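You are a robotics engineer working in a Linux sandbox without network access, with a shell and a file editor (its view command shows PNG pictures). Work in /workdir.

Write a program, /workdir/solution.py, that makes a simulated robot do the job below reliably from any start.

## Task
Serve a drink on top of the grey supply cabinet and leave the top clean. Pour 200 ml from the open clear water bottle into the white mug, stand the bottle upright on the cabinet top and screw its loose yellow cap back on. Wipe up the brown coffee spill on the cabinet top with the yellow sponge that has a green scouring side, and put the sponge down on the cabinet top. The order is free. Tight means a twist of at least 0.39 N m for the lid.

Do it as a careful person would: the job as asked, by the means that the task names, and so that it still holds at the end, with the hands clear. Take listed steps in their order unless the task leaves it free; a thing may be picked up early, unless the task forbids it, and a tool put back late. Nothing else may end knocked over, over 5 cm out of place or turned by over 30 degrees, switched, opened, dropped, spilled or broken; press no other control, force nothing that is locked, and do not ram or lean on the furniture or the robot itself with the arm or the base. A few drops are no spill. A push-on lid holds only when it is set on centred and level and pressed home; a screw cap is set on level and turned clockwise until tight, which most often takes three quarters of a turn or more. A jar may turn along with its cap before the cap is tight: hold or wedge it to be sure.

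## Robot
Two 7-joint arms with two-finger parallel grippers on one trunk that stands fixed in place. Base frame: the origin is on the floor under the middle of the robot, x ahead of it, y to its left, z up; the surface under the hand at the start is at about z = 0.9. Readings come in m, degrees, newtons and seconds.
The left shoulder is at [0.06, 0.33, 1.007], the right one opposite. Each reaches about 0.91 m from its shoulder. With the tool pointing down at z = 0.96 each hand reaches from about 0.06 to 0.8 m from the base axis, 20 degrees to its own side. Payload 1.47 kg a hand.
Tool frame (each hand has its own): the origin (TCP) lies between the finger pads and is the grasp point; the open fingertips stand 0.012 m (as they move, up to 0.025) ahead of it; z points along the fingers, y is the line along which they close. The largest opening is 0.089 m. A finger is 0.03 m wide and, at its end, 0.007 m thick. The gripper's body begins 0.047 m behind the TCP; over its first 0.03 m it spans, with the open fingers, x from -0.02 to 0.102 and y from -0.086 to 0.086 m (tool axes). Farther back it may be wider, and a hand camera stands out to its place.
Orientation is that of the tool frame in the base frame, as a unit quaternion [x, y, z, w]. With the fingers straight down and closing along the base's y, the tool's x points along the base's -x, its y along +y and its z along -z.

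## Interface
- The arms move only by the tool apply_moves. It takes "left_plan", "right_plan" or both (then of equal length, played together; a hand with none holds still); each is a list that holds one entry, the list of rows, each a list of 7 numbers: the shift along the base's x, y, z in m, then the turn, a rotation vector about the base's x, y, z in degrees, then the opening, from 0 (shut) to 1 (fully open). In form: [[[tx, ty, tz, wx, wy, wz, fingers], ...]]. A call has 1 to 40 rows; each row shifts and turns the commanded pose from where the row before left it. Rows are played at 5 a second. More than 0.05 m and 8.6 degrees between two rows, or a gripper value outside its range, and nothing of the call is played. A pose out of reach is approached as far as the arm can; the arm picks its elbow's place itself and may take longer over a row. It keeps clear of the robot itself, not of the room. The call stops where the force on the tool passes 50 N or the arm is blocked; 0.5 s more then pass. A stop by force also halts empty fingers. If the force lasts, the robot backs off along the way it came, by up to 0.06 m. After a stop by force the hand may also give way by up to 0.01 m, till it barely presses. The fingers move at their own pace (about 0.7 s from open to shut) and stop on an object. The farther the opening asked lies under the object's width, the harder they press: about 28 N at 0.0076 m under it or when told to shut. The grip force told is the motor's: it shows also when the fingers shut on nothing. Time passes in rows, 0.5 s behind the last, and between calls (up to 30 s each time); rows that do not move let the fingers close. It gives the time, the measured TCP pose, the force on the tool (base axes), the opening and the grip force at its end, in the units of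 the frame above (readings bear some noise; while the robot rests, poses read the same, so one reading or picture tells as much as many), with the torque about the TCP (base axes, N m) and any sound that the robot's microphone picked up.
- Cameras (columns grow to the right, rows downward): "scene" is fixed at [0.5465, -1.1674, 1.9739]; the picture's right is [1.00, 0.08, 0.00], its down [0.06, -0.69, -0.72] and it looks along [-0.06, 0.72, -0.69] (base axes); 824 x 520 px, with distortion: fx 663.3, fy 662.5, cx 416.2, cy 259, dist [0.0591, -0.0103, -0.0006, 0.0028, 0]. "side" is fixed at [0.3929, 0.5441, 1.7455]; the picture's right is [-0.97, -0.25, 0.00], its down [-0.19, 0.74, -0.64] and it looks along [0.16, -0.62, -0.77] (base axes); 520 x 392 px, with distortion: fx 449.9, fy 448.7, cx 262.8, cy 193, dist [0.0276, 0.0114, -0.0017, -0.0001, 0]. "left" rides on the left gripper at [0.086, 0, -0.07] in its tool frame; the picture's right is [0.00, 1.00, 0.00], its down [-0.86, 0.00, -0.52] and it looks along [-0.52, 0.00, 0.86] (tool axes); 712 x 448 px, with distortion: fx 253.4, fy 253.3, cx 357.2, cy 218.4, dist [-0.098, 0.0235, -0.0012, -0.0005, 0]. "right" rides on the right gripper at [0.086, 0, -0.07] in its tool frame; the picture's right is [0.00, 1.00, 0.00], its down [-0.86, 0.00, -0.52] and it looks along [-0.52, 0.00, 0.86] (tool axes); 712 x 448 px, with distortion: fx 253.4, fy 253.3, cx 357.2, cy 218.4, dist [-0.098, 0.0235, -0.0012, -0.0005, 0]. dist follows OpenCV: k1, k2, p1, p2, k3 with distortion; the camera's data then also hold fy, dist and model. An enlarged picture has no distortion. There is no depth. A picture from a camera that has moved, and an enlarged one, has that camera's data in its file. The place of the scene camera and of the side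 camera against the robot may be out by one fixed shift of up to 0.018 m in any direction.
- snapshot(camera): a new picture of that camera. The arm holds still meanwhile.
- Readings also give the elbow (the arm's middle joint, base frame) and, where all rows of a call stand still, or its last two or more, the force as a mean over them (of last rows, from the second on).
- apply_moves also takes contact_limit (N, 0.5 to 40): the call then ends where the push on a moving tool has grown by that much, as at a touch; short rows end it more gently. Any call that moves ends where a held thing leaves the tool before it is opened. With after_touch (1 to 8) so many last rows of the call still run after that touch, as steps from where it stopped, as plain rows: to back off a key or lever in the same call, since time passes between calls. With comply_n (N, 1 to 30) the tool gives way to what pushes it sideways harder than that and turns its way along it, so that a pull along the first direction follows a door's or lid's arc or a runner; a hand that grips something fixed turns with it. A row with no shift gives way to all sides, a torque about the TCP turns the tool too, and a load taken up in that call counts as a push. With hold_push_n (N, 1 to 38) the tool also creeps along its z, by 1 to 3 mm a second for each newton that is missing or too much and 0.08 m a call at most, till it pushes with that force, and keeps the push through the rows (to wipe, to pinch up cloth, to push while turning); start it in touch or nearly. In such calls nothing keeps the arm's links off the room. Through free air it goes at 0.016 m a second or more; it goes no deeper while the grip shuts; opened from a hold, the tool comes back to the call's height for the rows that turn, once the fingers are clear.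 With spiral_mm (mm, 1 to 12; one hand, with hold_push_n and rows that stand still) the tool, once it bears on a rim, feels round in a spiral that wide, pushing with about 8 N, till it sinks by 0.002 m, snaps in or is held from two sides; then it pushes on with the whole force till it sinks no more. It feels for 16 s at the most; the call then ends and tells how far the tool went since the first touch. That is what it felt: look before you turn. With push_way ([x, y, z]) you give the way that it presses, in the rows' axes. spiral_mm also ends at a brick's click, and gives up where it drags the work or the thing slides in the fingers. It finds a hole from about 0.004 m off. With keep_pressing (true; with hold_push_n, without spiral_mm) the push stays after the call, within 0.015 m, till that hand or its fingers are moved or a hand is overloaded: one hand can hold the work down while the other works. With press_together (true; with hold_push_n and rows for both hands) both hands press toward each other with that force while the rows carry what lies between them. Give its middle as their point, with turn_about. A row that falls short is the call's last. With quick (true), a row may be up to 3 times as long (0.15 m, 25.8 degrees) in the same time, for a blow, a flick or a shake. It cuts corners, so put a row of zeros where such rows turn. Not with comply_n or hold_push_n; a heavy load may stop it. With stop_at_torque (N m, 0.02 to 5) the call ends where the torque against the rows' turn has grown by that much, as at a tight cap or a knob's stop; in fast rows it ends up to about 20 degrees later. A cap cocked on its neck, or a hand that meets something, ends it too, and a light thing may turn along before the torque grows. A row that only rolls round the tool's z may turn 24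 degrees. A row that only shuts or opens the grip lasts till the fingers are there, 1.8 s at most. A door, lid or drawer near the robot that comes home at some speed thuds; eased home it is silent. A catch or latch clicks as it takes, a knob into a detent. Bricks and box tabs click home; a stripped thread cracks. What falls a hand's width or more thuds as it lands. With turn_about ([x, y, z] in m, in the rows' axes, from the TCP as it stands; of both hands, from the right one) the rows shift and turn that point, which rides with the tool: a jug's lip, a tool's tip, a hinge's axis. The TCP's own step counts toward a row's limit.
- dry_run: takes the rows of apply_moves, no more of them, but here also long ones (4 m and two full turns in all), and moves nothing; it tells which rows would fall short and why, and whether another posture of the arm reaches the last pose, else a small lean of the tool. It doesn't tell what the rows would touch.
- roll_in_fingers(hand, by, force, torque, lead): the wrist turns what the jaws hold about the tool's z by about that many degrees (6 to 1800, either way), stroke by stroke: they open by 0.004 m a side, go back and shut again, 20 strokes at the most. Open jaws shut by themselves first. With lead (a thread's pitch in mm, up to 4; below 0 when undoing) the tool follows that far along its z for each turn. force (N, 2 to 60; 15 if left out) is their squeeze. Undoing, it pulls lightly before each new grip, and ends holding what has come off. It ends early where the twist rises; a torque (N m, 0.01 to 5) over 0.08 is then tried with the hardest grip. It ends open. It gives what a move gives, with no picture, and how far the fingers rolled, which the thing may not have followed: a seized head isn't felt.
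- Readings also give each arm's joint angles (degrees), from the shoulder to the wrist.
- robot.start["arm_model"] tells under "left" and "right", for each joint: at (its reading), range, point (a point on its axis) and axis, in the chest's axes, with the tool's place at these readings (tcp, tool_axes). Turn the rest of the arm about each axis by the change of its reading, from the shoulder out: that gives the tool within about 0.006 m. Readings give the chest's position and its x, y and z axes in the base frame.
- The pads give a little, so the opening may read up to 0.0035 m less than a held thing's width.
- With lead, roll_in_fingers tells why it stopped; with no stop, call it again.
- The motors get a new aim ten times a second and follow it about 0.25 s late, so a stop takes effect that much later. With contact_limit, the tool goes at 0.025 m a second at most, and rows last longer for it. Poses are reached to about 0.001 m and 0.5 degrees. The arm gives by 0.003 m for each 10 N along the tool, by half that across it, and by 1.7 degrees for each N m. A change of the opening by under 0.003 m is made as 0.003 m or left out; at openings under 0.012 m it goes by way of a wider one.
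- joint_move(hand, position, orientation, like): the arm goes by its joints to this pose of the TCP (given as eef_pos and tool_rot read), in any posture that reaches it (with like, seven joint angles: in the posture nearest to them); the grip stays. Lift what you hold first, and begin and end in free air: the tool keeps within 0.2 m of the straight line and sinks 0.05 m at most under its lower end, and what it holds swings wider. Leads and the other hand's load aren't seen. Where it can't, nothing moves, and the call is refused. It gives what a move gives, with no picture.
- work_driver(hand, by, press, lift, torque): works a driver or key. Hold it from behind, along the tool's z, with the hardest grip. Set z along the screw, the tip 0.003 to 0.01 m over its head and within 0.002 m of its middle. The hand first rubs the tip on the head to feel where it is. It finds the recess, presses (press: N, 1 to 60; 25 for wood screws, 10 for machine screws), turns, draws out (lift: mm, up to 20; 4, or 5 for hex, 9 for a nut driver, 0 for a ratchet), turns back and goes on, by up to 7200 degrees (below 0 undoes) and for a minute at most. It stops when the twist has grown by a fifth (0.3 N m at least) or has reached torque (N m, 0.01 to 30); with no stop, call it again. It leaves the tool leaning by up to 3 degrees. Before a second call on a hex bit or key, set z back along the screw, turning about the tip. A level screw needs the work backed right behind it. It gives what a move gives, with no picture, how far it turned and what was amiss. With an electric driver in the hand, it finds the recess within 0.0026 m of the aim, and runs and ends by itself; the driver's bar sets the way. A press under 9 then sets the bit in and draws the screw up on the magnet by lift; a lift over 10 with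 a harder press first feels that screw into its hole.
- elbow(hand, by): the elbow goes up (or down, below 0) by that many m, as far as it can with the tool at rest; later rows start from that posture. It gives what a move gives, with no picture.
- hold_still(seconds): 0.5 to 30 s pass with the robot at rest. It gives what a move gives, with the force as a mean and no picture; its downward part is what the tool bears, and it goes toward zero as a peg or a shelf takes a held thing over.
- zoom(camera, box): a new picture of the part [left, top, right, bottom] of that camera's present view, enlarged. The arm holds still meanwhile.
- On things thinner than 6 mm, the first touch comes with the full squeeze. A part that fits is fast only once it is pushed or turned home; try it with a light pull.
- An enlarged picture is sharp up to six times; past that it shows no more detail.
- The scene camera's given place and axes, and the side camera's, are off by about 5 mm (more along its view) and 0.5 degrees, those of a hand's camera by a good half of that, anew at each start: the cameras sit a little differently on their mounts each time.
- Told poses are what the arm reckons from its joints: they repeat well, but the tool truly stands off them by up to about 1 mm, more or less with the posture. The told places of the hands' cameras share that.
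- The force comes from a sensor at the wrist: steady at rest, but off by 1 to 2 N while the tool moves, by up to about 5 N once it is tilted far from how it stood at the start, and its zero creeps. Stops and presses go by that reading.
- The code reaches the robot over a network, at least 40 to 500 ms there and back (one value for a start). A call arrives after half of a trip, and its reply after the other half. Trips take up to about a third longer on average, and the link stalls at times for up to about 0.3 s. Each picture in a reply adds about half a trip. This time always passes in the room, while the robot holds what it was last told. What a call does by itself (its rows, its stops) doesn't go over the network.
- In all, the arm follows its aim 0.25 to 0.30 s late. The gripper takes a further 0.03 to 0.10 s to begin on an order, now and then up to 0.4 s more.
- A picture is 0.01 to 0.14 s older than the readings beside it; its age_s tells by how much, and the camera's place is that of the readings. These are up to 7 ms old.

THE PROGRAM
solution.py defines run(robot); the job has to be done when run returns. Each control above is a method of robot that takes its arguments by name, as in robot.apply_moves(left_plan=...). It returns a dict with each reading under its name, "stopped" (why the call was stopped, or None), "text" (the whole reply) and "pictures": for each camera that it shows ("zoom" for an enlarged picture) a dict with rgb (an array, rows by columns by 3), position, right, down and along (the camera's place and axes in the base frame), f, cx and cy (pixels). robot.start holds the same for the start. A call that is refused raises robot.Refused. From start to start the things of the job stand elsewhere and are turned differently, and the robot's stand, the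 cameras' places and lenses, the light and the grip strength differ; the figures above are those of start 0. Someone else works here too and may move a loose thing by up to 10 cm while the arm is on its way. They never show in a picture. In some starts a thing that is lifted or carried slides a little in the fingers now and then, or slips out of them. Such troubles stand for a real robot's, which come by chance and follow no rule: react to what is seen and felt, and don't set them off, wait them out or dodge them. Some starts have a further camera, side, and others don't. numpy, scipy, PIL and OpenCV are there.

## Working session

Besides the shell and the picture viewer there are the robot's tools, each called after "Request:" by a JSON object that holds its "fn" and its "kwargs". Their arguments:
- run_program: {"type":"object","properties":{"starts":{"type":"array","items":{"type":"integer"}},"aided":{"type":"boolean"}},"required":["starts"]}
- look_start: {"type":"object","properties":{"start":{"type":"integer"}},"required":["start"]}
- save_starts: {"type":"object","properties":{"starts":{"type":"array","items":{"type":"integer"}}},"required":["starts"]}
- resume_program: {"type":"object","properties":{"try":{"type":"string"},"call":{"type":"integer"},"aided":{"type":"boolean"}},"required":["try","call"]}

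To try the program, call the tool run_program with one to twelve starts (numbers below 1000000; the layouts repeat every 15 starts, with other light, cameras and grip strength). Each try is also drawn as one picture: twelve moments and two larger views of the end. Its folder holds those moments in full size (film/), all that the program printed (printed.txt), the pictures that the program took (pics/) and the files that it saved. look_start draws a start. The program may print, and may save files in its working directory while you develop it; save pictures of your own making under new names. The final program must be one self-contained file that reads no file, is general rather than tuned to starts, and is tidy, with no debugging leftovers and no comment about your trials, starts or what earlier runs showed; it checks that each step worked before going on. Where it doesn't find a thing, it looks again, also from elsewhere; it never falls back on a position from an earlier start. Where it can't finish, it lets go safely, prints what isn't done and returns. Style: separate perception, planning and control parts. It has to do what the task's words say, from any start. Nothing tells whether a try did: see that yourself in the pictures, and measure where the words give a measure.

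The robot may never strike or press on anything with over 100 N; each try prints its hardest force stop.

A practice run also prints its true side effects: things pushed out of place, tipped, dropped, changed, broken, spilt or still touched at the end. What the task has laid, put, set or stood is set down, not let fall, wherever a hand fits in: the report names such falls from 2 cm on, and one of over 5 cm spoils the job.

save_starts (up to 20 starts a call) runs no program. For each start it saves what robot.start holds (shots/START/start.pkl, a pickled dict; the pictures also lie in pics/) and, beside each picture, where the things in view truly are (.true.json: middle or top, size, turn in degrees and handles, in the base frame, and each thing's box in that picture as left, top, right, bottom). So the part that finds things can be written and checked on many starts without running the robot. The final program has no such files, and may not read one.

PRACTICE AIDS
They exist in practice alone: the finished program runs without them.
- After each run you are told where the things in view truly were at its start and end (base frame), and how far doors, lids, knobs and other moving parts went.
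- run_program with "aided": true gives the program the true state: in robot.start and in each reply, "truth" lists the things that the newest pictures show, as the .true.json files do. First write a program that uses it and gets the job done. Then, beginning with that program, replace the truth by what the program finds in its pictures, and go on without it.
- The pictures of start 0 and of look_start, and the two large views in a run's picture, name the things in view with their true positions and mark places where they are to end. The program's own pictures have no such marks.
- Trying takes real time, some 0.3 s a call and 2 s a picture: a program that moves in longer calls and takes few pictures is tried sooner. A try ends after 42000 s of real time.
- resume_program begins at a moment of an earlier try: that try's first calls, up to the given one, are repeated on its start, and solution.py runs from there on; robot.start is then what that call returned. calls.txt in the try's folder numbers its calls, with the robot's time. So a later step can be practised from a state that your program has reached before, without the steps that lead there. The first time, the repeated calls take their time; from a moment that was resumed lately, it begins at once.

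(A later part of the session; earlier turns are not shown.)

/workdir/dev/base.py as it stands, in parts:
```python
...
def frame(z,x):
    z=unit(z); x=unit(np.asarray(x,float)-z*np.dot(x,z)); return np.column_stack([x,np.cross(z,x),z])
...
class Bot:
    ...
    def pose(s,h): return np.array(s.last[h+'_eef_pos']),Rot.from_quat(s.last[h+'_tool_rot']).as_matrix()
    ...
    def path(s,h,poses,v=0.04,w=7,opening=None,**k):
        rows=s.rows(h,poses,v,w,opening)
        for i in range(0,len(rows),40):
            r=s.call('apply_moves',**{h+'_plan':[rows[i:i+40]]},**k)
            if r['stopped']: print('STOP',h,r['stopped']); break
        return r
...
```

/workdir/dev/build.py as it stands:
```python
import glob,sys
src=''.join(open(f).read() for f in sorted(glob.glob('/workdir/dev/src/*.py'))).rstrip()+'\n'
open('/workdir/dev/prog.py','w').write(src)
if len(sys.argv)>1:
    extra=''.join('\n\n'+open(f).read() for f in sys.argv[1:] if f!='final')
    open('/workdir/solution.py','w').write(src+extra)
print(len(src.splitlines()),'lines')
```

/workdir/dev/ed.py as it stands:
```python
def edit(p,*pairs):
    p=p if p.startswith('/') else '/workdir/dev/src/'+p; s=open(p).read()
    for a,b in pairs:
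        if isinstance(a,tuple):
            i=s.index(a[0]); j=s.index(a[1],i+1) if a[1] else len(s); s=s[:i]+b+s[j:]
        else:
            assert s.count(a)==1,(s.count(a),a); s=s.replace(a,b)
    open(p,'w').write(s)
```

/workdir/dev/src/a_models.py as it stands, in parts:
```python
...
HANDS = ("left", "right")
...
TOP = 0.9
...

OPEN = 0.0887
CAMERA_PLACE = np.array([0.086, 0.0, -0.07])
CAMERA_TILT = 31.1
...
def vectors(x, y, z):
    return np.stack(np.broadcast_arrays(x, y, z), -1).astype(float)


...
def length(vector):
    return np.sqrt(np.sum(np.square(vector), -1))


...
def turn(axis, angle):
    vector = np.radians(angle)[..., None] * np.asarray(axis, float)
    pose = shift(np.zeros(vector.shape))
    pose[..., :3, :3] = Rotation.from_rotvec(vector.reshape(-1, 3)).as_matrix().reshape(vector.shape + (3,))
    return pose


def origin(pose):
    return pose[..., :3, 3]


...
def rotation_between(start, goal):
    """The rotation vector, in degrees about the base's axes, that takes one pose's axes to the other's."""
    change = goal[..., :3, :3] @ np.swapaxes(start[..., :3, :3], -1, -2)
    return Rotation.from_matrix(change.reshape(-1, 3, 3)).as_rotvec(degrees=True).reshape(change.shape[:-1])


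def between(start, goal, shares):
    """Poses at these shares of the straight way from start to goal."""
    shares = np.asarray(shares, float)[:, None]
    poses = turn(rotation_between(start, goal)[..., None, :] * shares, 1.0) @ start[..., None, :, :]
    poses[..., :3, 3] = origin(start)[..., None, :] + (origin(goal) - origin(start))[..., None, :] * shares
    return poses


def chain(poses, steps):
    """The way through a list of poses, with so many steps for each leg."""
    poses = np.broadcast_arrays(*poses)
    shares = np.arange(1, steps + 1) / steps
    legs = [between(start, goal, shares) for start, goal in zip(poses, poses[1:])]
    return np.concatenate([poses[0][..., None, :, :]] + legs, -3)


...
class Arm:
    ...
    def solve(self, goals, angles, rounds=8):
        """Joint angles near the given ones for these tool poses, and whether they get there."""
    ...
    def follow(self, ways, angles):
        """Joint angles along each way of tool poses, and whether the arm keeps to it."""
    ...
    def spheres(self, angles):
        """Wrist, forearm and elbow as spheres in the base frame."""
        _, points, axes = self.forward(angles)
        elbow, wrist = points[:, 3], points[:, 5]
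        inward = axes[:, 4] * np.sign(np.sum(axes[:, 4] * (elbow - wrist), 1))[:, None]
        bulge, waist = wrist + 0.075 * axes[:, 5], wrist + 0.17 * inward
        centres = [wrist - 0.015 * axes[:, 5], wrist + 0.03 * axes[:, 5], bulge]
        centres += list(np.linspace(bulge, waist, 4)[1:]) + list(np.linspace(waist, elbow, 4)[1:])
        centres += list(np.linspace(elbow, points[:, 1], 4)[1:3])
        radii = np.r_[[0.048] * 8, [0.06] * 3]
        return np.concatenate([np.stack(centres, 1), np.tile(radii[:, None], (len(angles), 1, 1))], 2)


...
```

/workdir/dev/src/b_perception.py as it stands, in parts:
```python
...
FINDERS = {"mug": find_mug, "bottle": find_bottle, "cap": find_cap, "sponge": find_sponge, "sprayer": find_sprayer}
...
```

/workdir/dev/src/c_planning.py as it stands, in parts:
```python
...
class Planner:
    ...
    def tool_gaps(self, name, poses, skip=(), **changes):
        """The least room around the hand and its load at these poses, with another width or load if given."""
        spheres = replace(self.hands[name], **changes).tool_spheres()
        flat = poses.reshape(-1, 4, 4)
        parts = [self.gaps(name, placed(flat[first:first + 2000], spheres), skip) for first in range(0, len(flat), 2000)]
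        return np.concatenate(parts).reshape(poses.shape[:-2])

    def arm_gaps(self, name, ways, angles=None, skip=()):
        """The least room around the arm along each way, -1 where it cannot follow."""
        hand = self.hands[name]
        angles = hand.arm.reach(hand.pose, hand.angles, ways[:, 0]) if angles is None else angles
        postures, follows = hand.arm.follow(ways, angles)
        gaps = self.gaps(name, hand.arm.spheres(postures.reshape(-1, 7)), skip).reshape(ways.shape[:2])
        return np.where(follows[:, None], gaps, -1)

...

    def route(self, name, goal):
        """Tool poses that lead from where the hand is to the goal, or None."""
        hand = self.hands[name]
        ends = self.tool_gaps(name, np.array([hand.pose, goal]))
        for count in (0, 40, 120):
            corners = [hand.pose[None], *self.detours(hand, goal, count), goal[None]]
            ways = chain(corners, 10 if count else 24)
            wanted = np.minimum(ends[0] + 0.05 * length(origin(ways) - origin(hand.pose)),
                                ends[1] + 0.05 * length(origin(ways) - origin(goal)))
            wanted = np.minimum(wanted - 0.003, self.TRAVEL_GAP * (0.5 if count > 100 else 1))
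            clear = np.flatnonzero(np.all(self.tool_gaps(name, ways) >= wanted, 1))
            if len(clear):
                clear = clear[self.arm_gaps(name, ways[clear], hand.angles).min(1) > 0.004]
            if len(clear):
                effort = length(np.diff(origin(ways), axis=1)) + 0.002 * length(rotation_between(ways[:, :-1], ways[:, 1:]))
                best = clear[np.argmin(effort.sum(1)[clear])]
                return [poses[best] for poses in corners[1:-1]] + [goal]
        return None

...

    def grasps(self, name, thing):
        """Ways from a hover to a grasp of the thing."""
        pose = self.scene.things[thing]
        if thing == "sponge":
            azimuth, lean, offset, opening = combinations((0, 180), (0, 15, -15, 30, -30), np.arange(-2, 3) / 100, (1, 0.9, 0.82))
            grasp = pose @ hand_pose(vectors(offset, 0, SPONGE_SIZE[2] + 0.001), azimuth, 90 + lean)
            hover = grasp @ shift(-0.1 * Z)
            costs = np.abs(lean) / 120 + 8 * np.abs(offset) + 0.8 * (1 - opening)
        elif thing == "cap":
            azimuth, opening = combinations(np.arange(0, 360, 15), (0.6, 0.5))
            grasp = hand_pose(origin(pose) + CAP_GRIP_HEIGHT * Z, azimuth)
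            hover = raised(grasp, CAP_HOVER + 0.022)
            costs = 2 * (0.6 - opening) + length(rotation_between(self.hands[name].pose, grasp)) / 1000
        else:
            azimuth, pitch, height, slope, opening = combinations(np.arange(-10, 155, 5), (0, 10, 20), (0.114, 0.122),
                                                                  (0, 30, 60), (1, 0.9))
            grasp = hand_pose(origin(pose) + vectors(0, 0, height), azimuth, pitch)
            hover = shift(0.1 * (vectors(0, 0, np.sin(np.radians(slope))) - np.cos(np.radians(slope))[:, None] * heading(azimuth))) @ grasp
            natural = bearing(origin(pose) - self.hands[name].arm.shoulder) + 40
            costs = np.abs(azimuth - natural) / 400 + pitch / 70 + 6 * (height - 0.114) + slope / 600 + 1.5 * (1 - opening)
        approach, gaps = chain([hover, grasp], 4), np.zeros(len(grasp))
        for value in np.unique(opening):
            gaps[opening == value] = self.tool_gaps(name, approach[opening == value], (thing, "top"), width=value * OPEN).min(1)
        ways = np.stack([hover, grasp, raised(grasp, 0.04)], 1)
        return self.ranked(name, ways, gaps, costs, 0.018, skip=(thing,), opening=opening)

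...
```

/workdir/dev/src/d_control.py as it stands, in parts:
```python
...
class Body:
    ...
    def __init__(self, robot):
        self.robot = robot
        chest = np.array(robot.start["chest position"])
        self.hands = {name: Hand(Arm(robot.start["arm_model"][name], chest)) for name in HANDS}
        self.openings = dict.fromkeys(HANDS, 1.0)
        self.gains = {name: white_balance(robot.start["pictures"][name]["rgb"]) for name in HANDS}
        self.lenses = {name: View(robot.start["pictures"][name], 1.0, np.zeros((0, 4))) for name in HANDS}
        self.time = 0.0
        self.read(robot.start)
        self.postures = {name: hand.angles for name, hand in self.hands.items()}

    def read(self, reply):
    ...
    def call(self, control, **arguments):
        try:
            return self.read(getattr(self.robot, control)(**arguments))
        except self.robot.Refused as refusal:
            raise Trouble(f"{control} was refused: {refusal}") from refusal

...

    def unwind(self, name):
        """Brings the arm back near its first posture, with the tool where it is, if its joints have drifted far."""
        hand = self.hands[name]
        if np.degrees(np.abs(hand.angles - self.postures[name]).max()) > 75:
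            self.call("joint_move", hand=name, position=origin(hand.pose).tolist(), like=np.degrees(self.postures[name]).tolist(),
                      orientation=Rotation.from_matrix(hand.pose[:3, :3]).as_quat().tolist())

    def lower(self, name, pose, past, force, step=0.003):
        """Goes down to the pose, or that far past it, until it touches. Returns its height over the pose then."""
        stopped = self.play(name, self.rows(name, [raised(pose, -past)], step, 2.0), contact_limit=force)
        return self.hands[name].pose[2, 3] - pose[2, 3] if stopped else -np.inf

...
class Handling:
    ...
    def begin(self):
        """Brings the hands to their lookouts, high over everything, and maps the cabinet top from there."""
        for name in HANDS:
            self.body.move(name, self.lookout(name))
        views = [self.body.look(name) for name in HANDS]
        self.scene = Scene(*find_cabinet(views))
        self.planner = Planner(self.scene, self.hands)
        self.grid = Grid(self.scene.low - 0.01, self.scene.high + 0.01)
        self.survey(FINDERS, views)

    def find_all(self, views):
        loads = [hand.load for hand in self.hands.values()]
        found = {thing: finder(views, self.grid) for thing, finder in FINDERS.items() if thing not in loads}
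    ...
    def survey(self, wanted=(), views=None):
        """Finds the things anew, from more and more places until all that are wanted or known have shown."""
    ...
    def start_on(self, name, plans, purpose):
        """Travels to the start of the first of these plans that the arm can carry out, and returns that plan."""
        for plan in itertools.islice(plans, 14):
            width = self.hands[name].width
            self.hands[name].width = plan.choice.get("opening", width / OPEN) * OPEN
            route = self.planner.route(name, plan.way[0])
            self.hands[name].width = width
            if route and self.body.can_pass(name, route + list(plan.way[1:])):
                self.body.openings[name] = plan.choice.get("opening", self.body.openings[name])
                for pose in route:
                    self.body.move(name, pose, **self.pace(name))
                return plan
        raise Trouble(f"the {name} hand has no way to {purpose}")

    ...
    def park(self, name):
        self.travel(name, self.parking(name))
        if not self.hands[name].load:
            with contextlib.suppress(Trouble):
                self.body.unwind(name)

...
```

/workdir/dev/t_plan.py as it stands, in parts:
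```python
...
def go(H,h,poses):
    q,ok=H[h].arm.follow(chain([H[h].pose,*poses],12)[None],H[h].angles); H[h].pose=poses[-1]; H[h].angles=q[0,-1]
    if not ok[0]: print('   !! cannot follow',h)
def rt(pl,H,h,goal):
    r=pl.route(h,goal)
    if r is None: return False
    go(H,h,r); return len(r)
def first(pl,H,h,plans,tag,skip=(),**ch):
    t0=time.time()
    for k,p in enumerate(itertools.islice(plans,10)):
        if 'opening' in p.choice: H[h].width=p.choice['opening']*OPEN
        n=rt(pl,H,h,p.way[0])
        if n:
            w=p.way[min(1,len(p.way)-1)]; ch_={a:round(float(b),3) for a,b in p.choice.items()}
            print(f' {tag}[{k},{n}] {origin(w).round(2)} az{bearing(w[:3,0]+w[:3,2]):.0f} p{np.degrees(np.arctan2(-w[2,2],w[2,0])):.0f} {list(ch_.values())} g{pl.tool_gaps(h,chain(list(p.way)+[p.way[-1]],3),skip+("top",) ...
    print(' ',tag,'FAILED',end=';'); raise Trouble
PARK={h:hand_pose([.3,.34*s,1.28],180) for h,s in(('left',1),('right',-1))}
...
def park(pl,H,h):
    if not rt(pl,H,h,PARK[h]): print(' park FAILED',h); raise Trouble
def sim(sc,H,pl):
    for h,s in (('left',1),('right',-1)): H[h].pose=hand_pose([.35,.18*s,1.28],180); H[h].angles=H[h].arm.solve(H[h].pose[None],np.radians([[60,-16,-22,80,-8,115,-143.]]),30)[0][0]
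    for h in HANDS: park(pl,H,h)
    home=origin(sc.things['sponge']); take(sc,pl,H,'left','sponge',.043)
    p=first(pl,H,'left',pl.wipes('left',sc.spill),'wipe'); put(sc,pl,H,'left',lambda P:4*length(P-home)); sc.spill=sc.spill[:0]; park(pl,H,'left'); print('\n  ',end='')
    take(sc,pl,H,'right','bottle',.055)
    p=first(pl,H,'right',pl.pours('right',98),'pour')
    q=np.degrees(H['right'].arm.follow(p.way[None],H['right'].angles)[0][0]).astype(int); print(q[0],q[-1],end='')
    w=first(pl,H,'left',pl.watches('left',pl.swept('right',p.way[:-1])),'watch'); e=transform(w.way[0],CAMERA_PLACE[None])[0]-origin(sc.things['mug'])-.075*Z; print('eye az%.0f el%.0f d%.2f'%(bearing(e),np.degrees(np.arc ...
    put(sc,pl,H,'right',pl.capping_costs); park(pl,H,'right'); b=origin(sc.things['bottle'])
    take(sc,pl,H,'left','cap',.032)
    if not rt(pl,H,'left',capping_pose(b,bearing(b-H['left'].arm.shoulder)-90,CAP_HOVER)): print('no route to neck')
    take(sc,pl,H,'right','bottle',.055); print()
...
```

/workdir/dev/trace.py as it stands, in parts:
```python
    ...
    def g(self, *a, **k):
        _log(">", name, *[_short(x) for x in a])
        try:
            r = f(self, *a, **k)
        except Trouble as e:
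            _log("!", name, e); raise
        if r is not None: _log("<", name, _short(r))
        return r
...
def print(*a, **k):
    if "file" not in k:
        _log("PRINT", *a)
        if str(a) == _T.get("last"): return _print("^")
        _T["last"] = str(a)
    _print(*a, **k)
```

```bash
cd /workdir/dev; cat > /tmp/e.py <<'E'
import sys; sys.path.insert(0,'/workdir/dev')
from ed import edit
edit('a_models.py',
("""OPEN = 0.0887
""","""POSTURES = {"left": (-60, -35, 20, 85, 16, 124, 148), "right": (60, -35, -20, 85, -16, 124, -148)}  # elbows up and out
OPEN = 0.0887
"""),
('''        """Wrist, forearm and elbow as spheres in the base frame."""''','''        """Wrist, cranked forearm and upper arm as spheres in the base frame, and one that keeps the elbow high."""'''),
("""        radii = np.r_[[0.048] * 8, [0.06] * 3]
""","""        centres += [wrist + inward * np.sum(inward * (elbow - wrist), 1, keepdims=True), elbow - 0.1 * Z]
        radii = np.r_[[0.048] * 8, [0.06] * 5]
"""))
edit('c_planning.py',
(("    def route(self","    def grasps("),'''    def route(self, name, onward):
        """Tool poses that lead the hand to the start of a way, in a posture that can go on along it; or None."""
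        hand, goal = self.hands[name], onward[0]
        ends = self.tool_gaps(name, np.array([hand.pose, goal]))
        for whole_turns, share in (((), 1), ((0,) * 60, 1), ((360, -360) * 30, 1), ((0, 0, 360, -360) * 30, 0.5)):
            corners = [hand.pose[None], *self.detours(hand, goal, np.array(whole_turns)), goal[None]]
            ways = chain(corners, 10 if whole_turns else 24)
            wanted = np.minimum(ends[0] + 0.05 * length(origin(ways) - origin(hand.pose)),
                                ends[1] + 0.05 * length(origin(ways) - origin(goal)))
            clear = np.flatnonzero(np.all(self.tool_gaps(name, ways) >= np.minimum(wanted - 0.003, share * self.TRAVEL_GAP), 1))
            if len(clear):
                clear = clear[self.arm_gaps(name, ways[clear], hand.angles).min(1) > 0.004]
            if len(clear):
                arrivals = hand.arm.follow(ways[clear], hand.angles)[0][:, -1]
                onwards = np.tile(chain(list(onward), 2), (len(clear), 1, 1, 1))
                clear = clear[self.arm_gaps(name, onwards, arrivals, ("arm",)).min(1) > 0]
            if len(clear):
                effort = length(np.diff(origin(ways), axis=1)) + 0.002 * length(rotation_between(ways[:, :-1], ways[:, 1:]))
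                best = clear[np.argmin(effort.sum(1)[clear])]
                return [poses[best] for poses in corners[1:-1]] + [goal]
        return None

    def detours(self, hand, goal, whole_turns):
        """Two sets of random poses, above the start and above the goal; a whole turn takes the hand round the other way."""
        if not len(whole_turns):
            return []
        uniform = functools.partial(self.random.uniform, size=len(whole_turns))
        height = uniform(min(hand.pose[2, 3], goal[2, 3]), TOP + 0.45)
        stages = []
        for end, share in ((hand.pose, uniform(0, 0.4)), (goal, uniform(0.6, 1))):
            poses = turn(Z, whole_turns * share) @ between(hand.pose, goal, share)
            inward = (hand.arm.shoulder - origin(end)) * uniform(0, 0.25)[:, None]
            aside = vectors(uniform(-0.1, 0.05), uniform(-0.12, 0.12), 0)
            poses[:, :3, 3] = origin(end) + (inward + aside) * np.minimum(uniform(0, 1.5), 1)[:, None]
            poses[:, 0, 3] = np.maximum(poses[:, 0, 3], min(end[0, 3], 0.27))
            poses[:, 2, 3] = np.maximum(height + uniform(-0.04, 0.04), end[2, 3] - 0.1)
            stages.append(poses)
        return stages

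'''))
edit('d_control.py',
("""        self.postures = {name: hand.angles for name, hand in self.hands.items()}
""",""),
(("    def unwind(","    def lower("),'''    def unwind(self, name):
        """Brings the arm into its working posture, with the tool where it is, if its joints stand far from that."""
        hand = self.hands[name]
        if np.abs(np.degrees(hand.angles) - POSTURES[name]).max() > 40:
            self.call("joint_move", hand=name, position=origin(hand.pose).tolist(), like=list(POSTURES[name]),
                      orientation=Rotation.from_matrix(hand.pose[:3, :3]).as_quat().tolist())

'''),
("self.planner.route(name, plan.way[0])","self.planner.route(name, plan.way)"),
("""        self.survey(FINDERS, views)
""","""        self.survey(FINDERS, views)
        for name in HANDS:
            self.park(name)
"""))
edit('/workdir/dev/t_plan.py',
("""    r=pl.route(h,goal)
    if r is None: return False
    go(H,h,r); return len(r)""","""    r=pl.route(h,goal if goal.ndim==3 else goal[None])
    if r is None: return False
    w=chain([H[h].pose,*r],6); a=length(rotation_between(w[:-1],w[1:])).sum()
    go(H,h,r); return str(len(r))+'W'*int(a>230)"""),
("n=rt(pl,H,h,p.way[0])","n=rt(pl,H,h,p.way)"),
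("np.radians([[60,-16,-22,80,-8,115,-143.]])","np.radians([POSTURES[h]])"),
("""print(' park FAILED',h); raise Trouble
""","""print(' park FAILED',h); raise Trouble
    H[h].angles=H[h].arm.solve(PARK[h][None],np.radians([POSTURES[h]]),30)[0][0]
"""))
E
python /tmp/e.py; python build.py; (python t_plan.py 0 1 2 3 4 5 6 7 > /tmp/a.txt & python t_plan.py 8 9 10 11 12 13 14 > /tmp/b.txt; wait); cat /tmp/a.txt /tmp/b.txt | python -c "
import sys,re
for blk in re.split(r'\n(?=\d+:)',sys.stdin.read()): print(blk.split(':')[0],*[a[:3]+b+'g'+c for a,b,c in re.findall(r'(\w+)\[(\d+,\w+)\].*? g(-?\d+) ',blk)],*re.findall(r'FAILED|!!|no route|Traceback',blk),*re.findall(r'eye az\S+ el\S+ d\S+',blk))"
```

```text
1783 lines
0 spo0,1g47 wip0,1g17 put0,1g35 bot0,3g14 pou0,1g13 wat0,3Wg50 put0,1g5 cap0,3g39 bot0,1g40 eye az90 el58 d0.22
1 spo0,1g17 wip0,1g11 put0,3g30 bot0,1g75 pou0,1g13 wat0,1g55 put0,1g11 cap0,3g39 bot0,1g40 eye az90 el58 d0.34
2 spo0,1g96 wip0,1g20 put0,1g96 bot0,1g9 pou0,3g13 wat0,3Wg102 put0,1g6 cap0,3g38 bot0,1g21 eye az135 el66 d0.47
3 spo0,1g111 wip0,1g21 put0,1g111 bot0,1g65 pou0,1g13 wat0,3Wg102 put1,1g42 cap0,3g39 bot0,1g43 eye az135 el66 d0.47
4 spo0,1g114 wip0,1g21 put0,1g131 bot0,1g59 pou0,1g13 wat0,3g97 put1,1g45 cap0,3g39 bot0,1g43 eye az150 el66 d0.47
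5 spo0,1g62 wip0,3Wg22 put0,1g78 bot0,1g76 pou0,3g13 wat0,3Wg68 put0,1g38 cap0,3g33 bot0,1g41 eye az105 el50 d0.28
6 spo0,1g96 wip0,1g41 put0,1g111 bot0,3g54 pou0,1g13 wat0,3g98 put0,1g37 cap0,3g39 bot0,1g40 eye az165 el66 d0.47
7 spo0,1g73 wip0,3g20 put0,1g100 bot0,1g20 pou0,3g13 wat0,3g98 put0,1g52 cap0,3g22 bot0,1g40 eye az165 el66 d0.47
8 spo0,1g86 wip0,1g17 put0,1g91 bot0,1g71 pou0,1g13 wat0,3g98 put0,1g2 cap0,3g38 bot0,1g47 eye az165 el66 d0.47
9 spo0,1g46 wip0,3Wg9 put0,3g48 bot0,3g63 pou0,3g13 wat0,3Wg68 put0,1g37 cap0,3g24 bot0,1g43 eye az105 el50 d0.28
10 spo0,1g19 wip0,1g24 put0,1g32 bot3,3g18 pou0,3g19 wat0,3Wg84 put0,1g26 cap0,3g33 bot0,1g41 eye az75 el50 d0.28
11 spo0,1g96 wip0,1g34 put0,1g119 bot0,3g30 pou0,3g5 wat0,3Wg93 put1,1g42 cap0,3g27 bot0,1g41 eye az135 el66 d0.47
12 spo0,1g39 wip0,1g18 put0,1g64 bot0,3g37 pou0,1g13 wat0,3Wg68 put0,1g38 cap0,3g24 bot0,1g40 eye az105 el50 d0.28
13 spo0,1g43 wip0,1g4 put0,1g48 bot0,1g53 pou0,3g13 wat0,3Wg68 put0,1g37 cap0,3g24 bot0,1g40 eye az105 el50 d0.28
14 spo0,1g46 wip0,1g4 put0,1g48 bot0,1g67 pou0,1g13 wat0,3Wg68 put0,1g37 cap0,3g24 bot0,1g40 eye az105 el50 d0.28
```

```bash
cd /workdir; ls; ls dev dev/src keep; wc -l dev/src/* solution.py
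```

```text
data
dev
keep
pics
runs
shots
solution.py
start0
view
dev:
__pycache__
alarms.py
base.py
build.py
e1.py
e2.py
e3.py
e4.py
ed.py
exp_cal.py
grips.py
keep.sh
mont.py
prog.py
show.py
src
summ.py
t10.py
t11.py
t12.py
t13.py
t14.py
t15.py
t16.py
t17.py
t18.py
t19.py
t2.py
t20.py
t21.py
t3.py
t4.py
t5.py
t6.py
t7.py
t8.py
t9.py
t_level0.py
t_perc.py
t_plan.py
trace.py
util.py

dev/src:
a_models.py
b_perception.py
c_planning.py
d_control.py
e_job.py

keep:
v1_trace.py
v2_prog.py
v3_trace.py
v4_prog.py
v5_prog.py
   361 dev/src/a_models.py
   460 dev/src/b_perception.py
   280 dev/src/c_planning.py
   440 dev/src/d_control.py
   242 dev/src/e_job.py
  1857 solution.py
  3640 total
```

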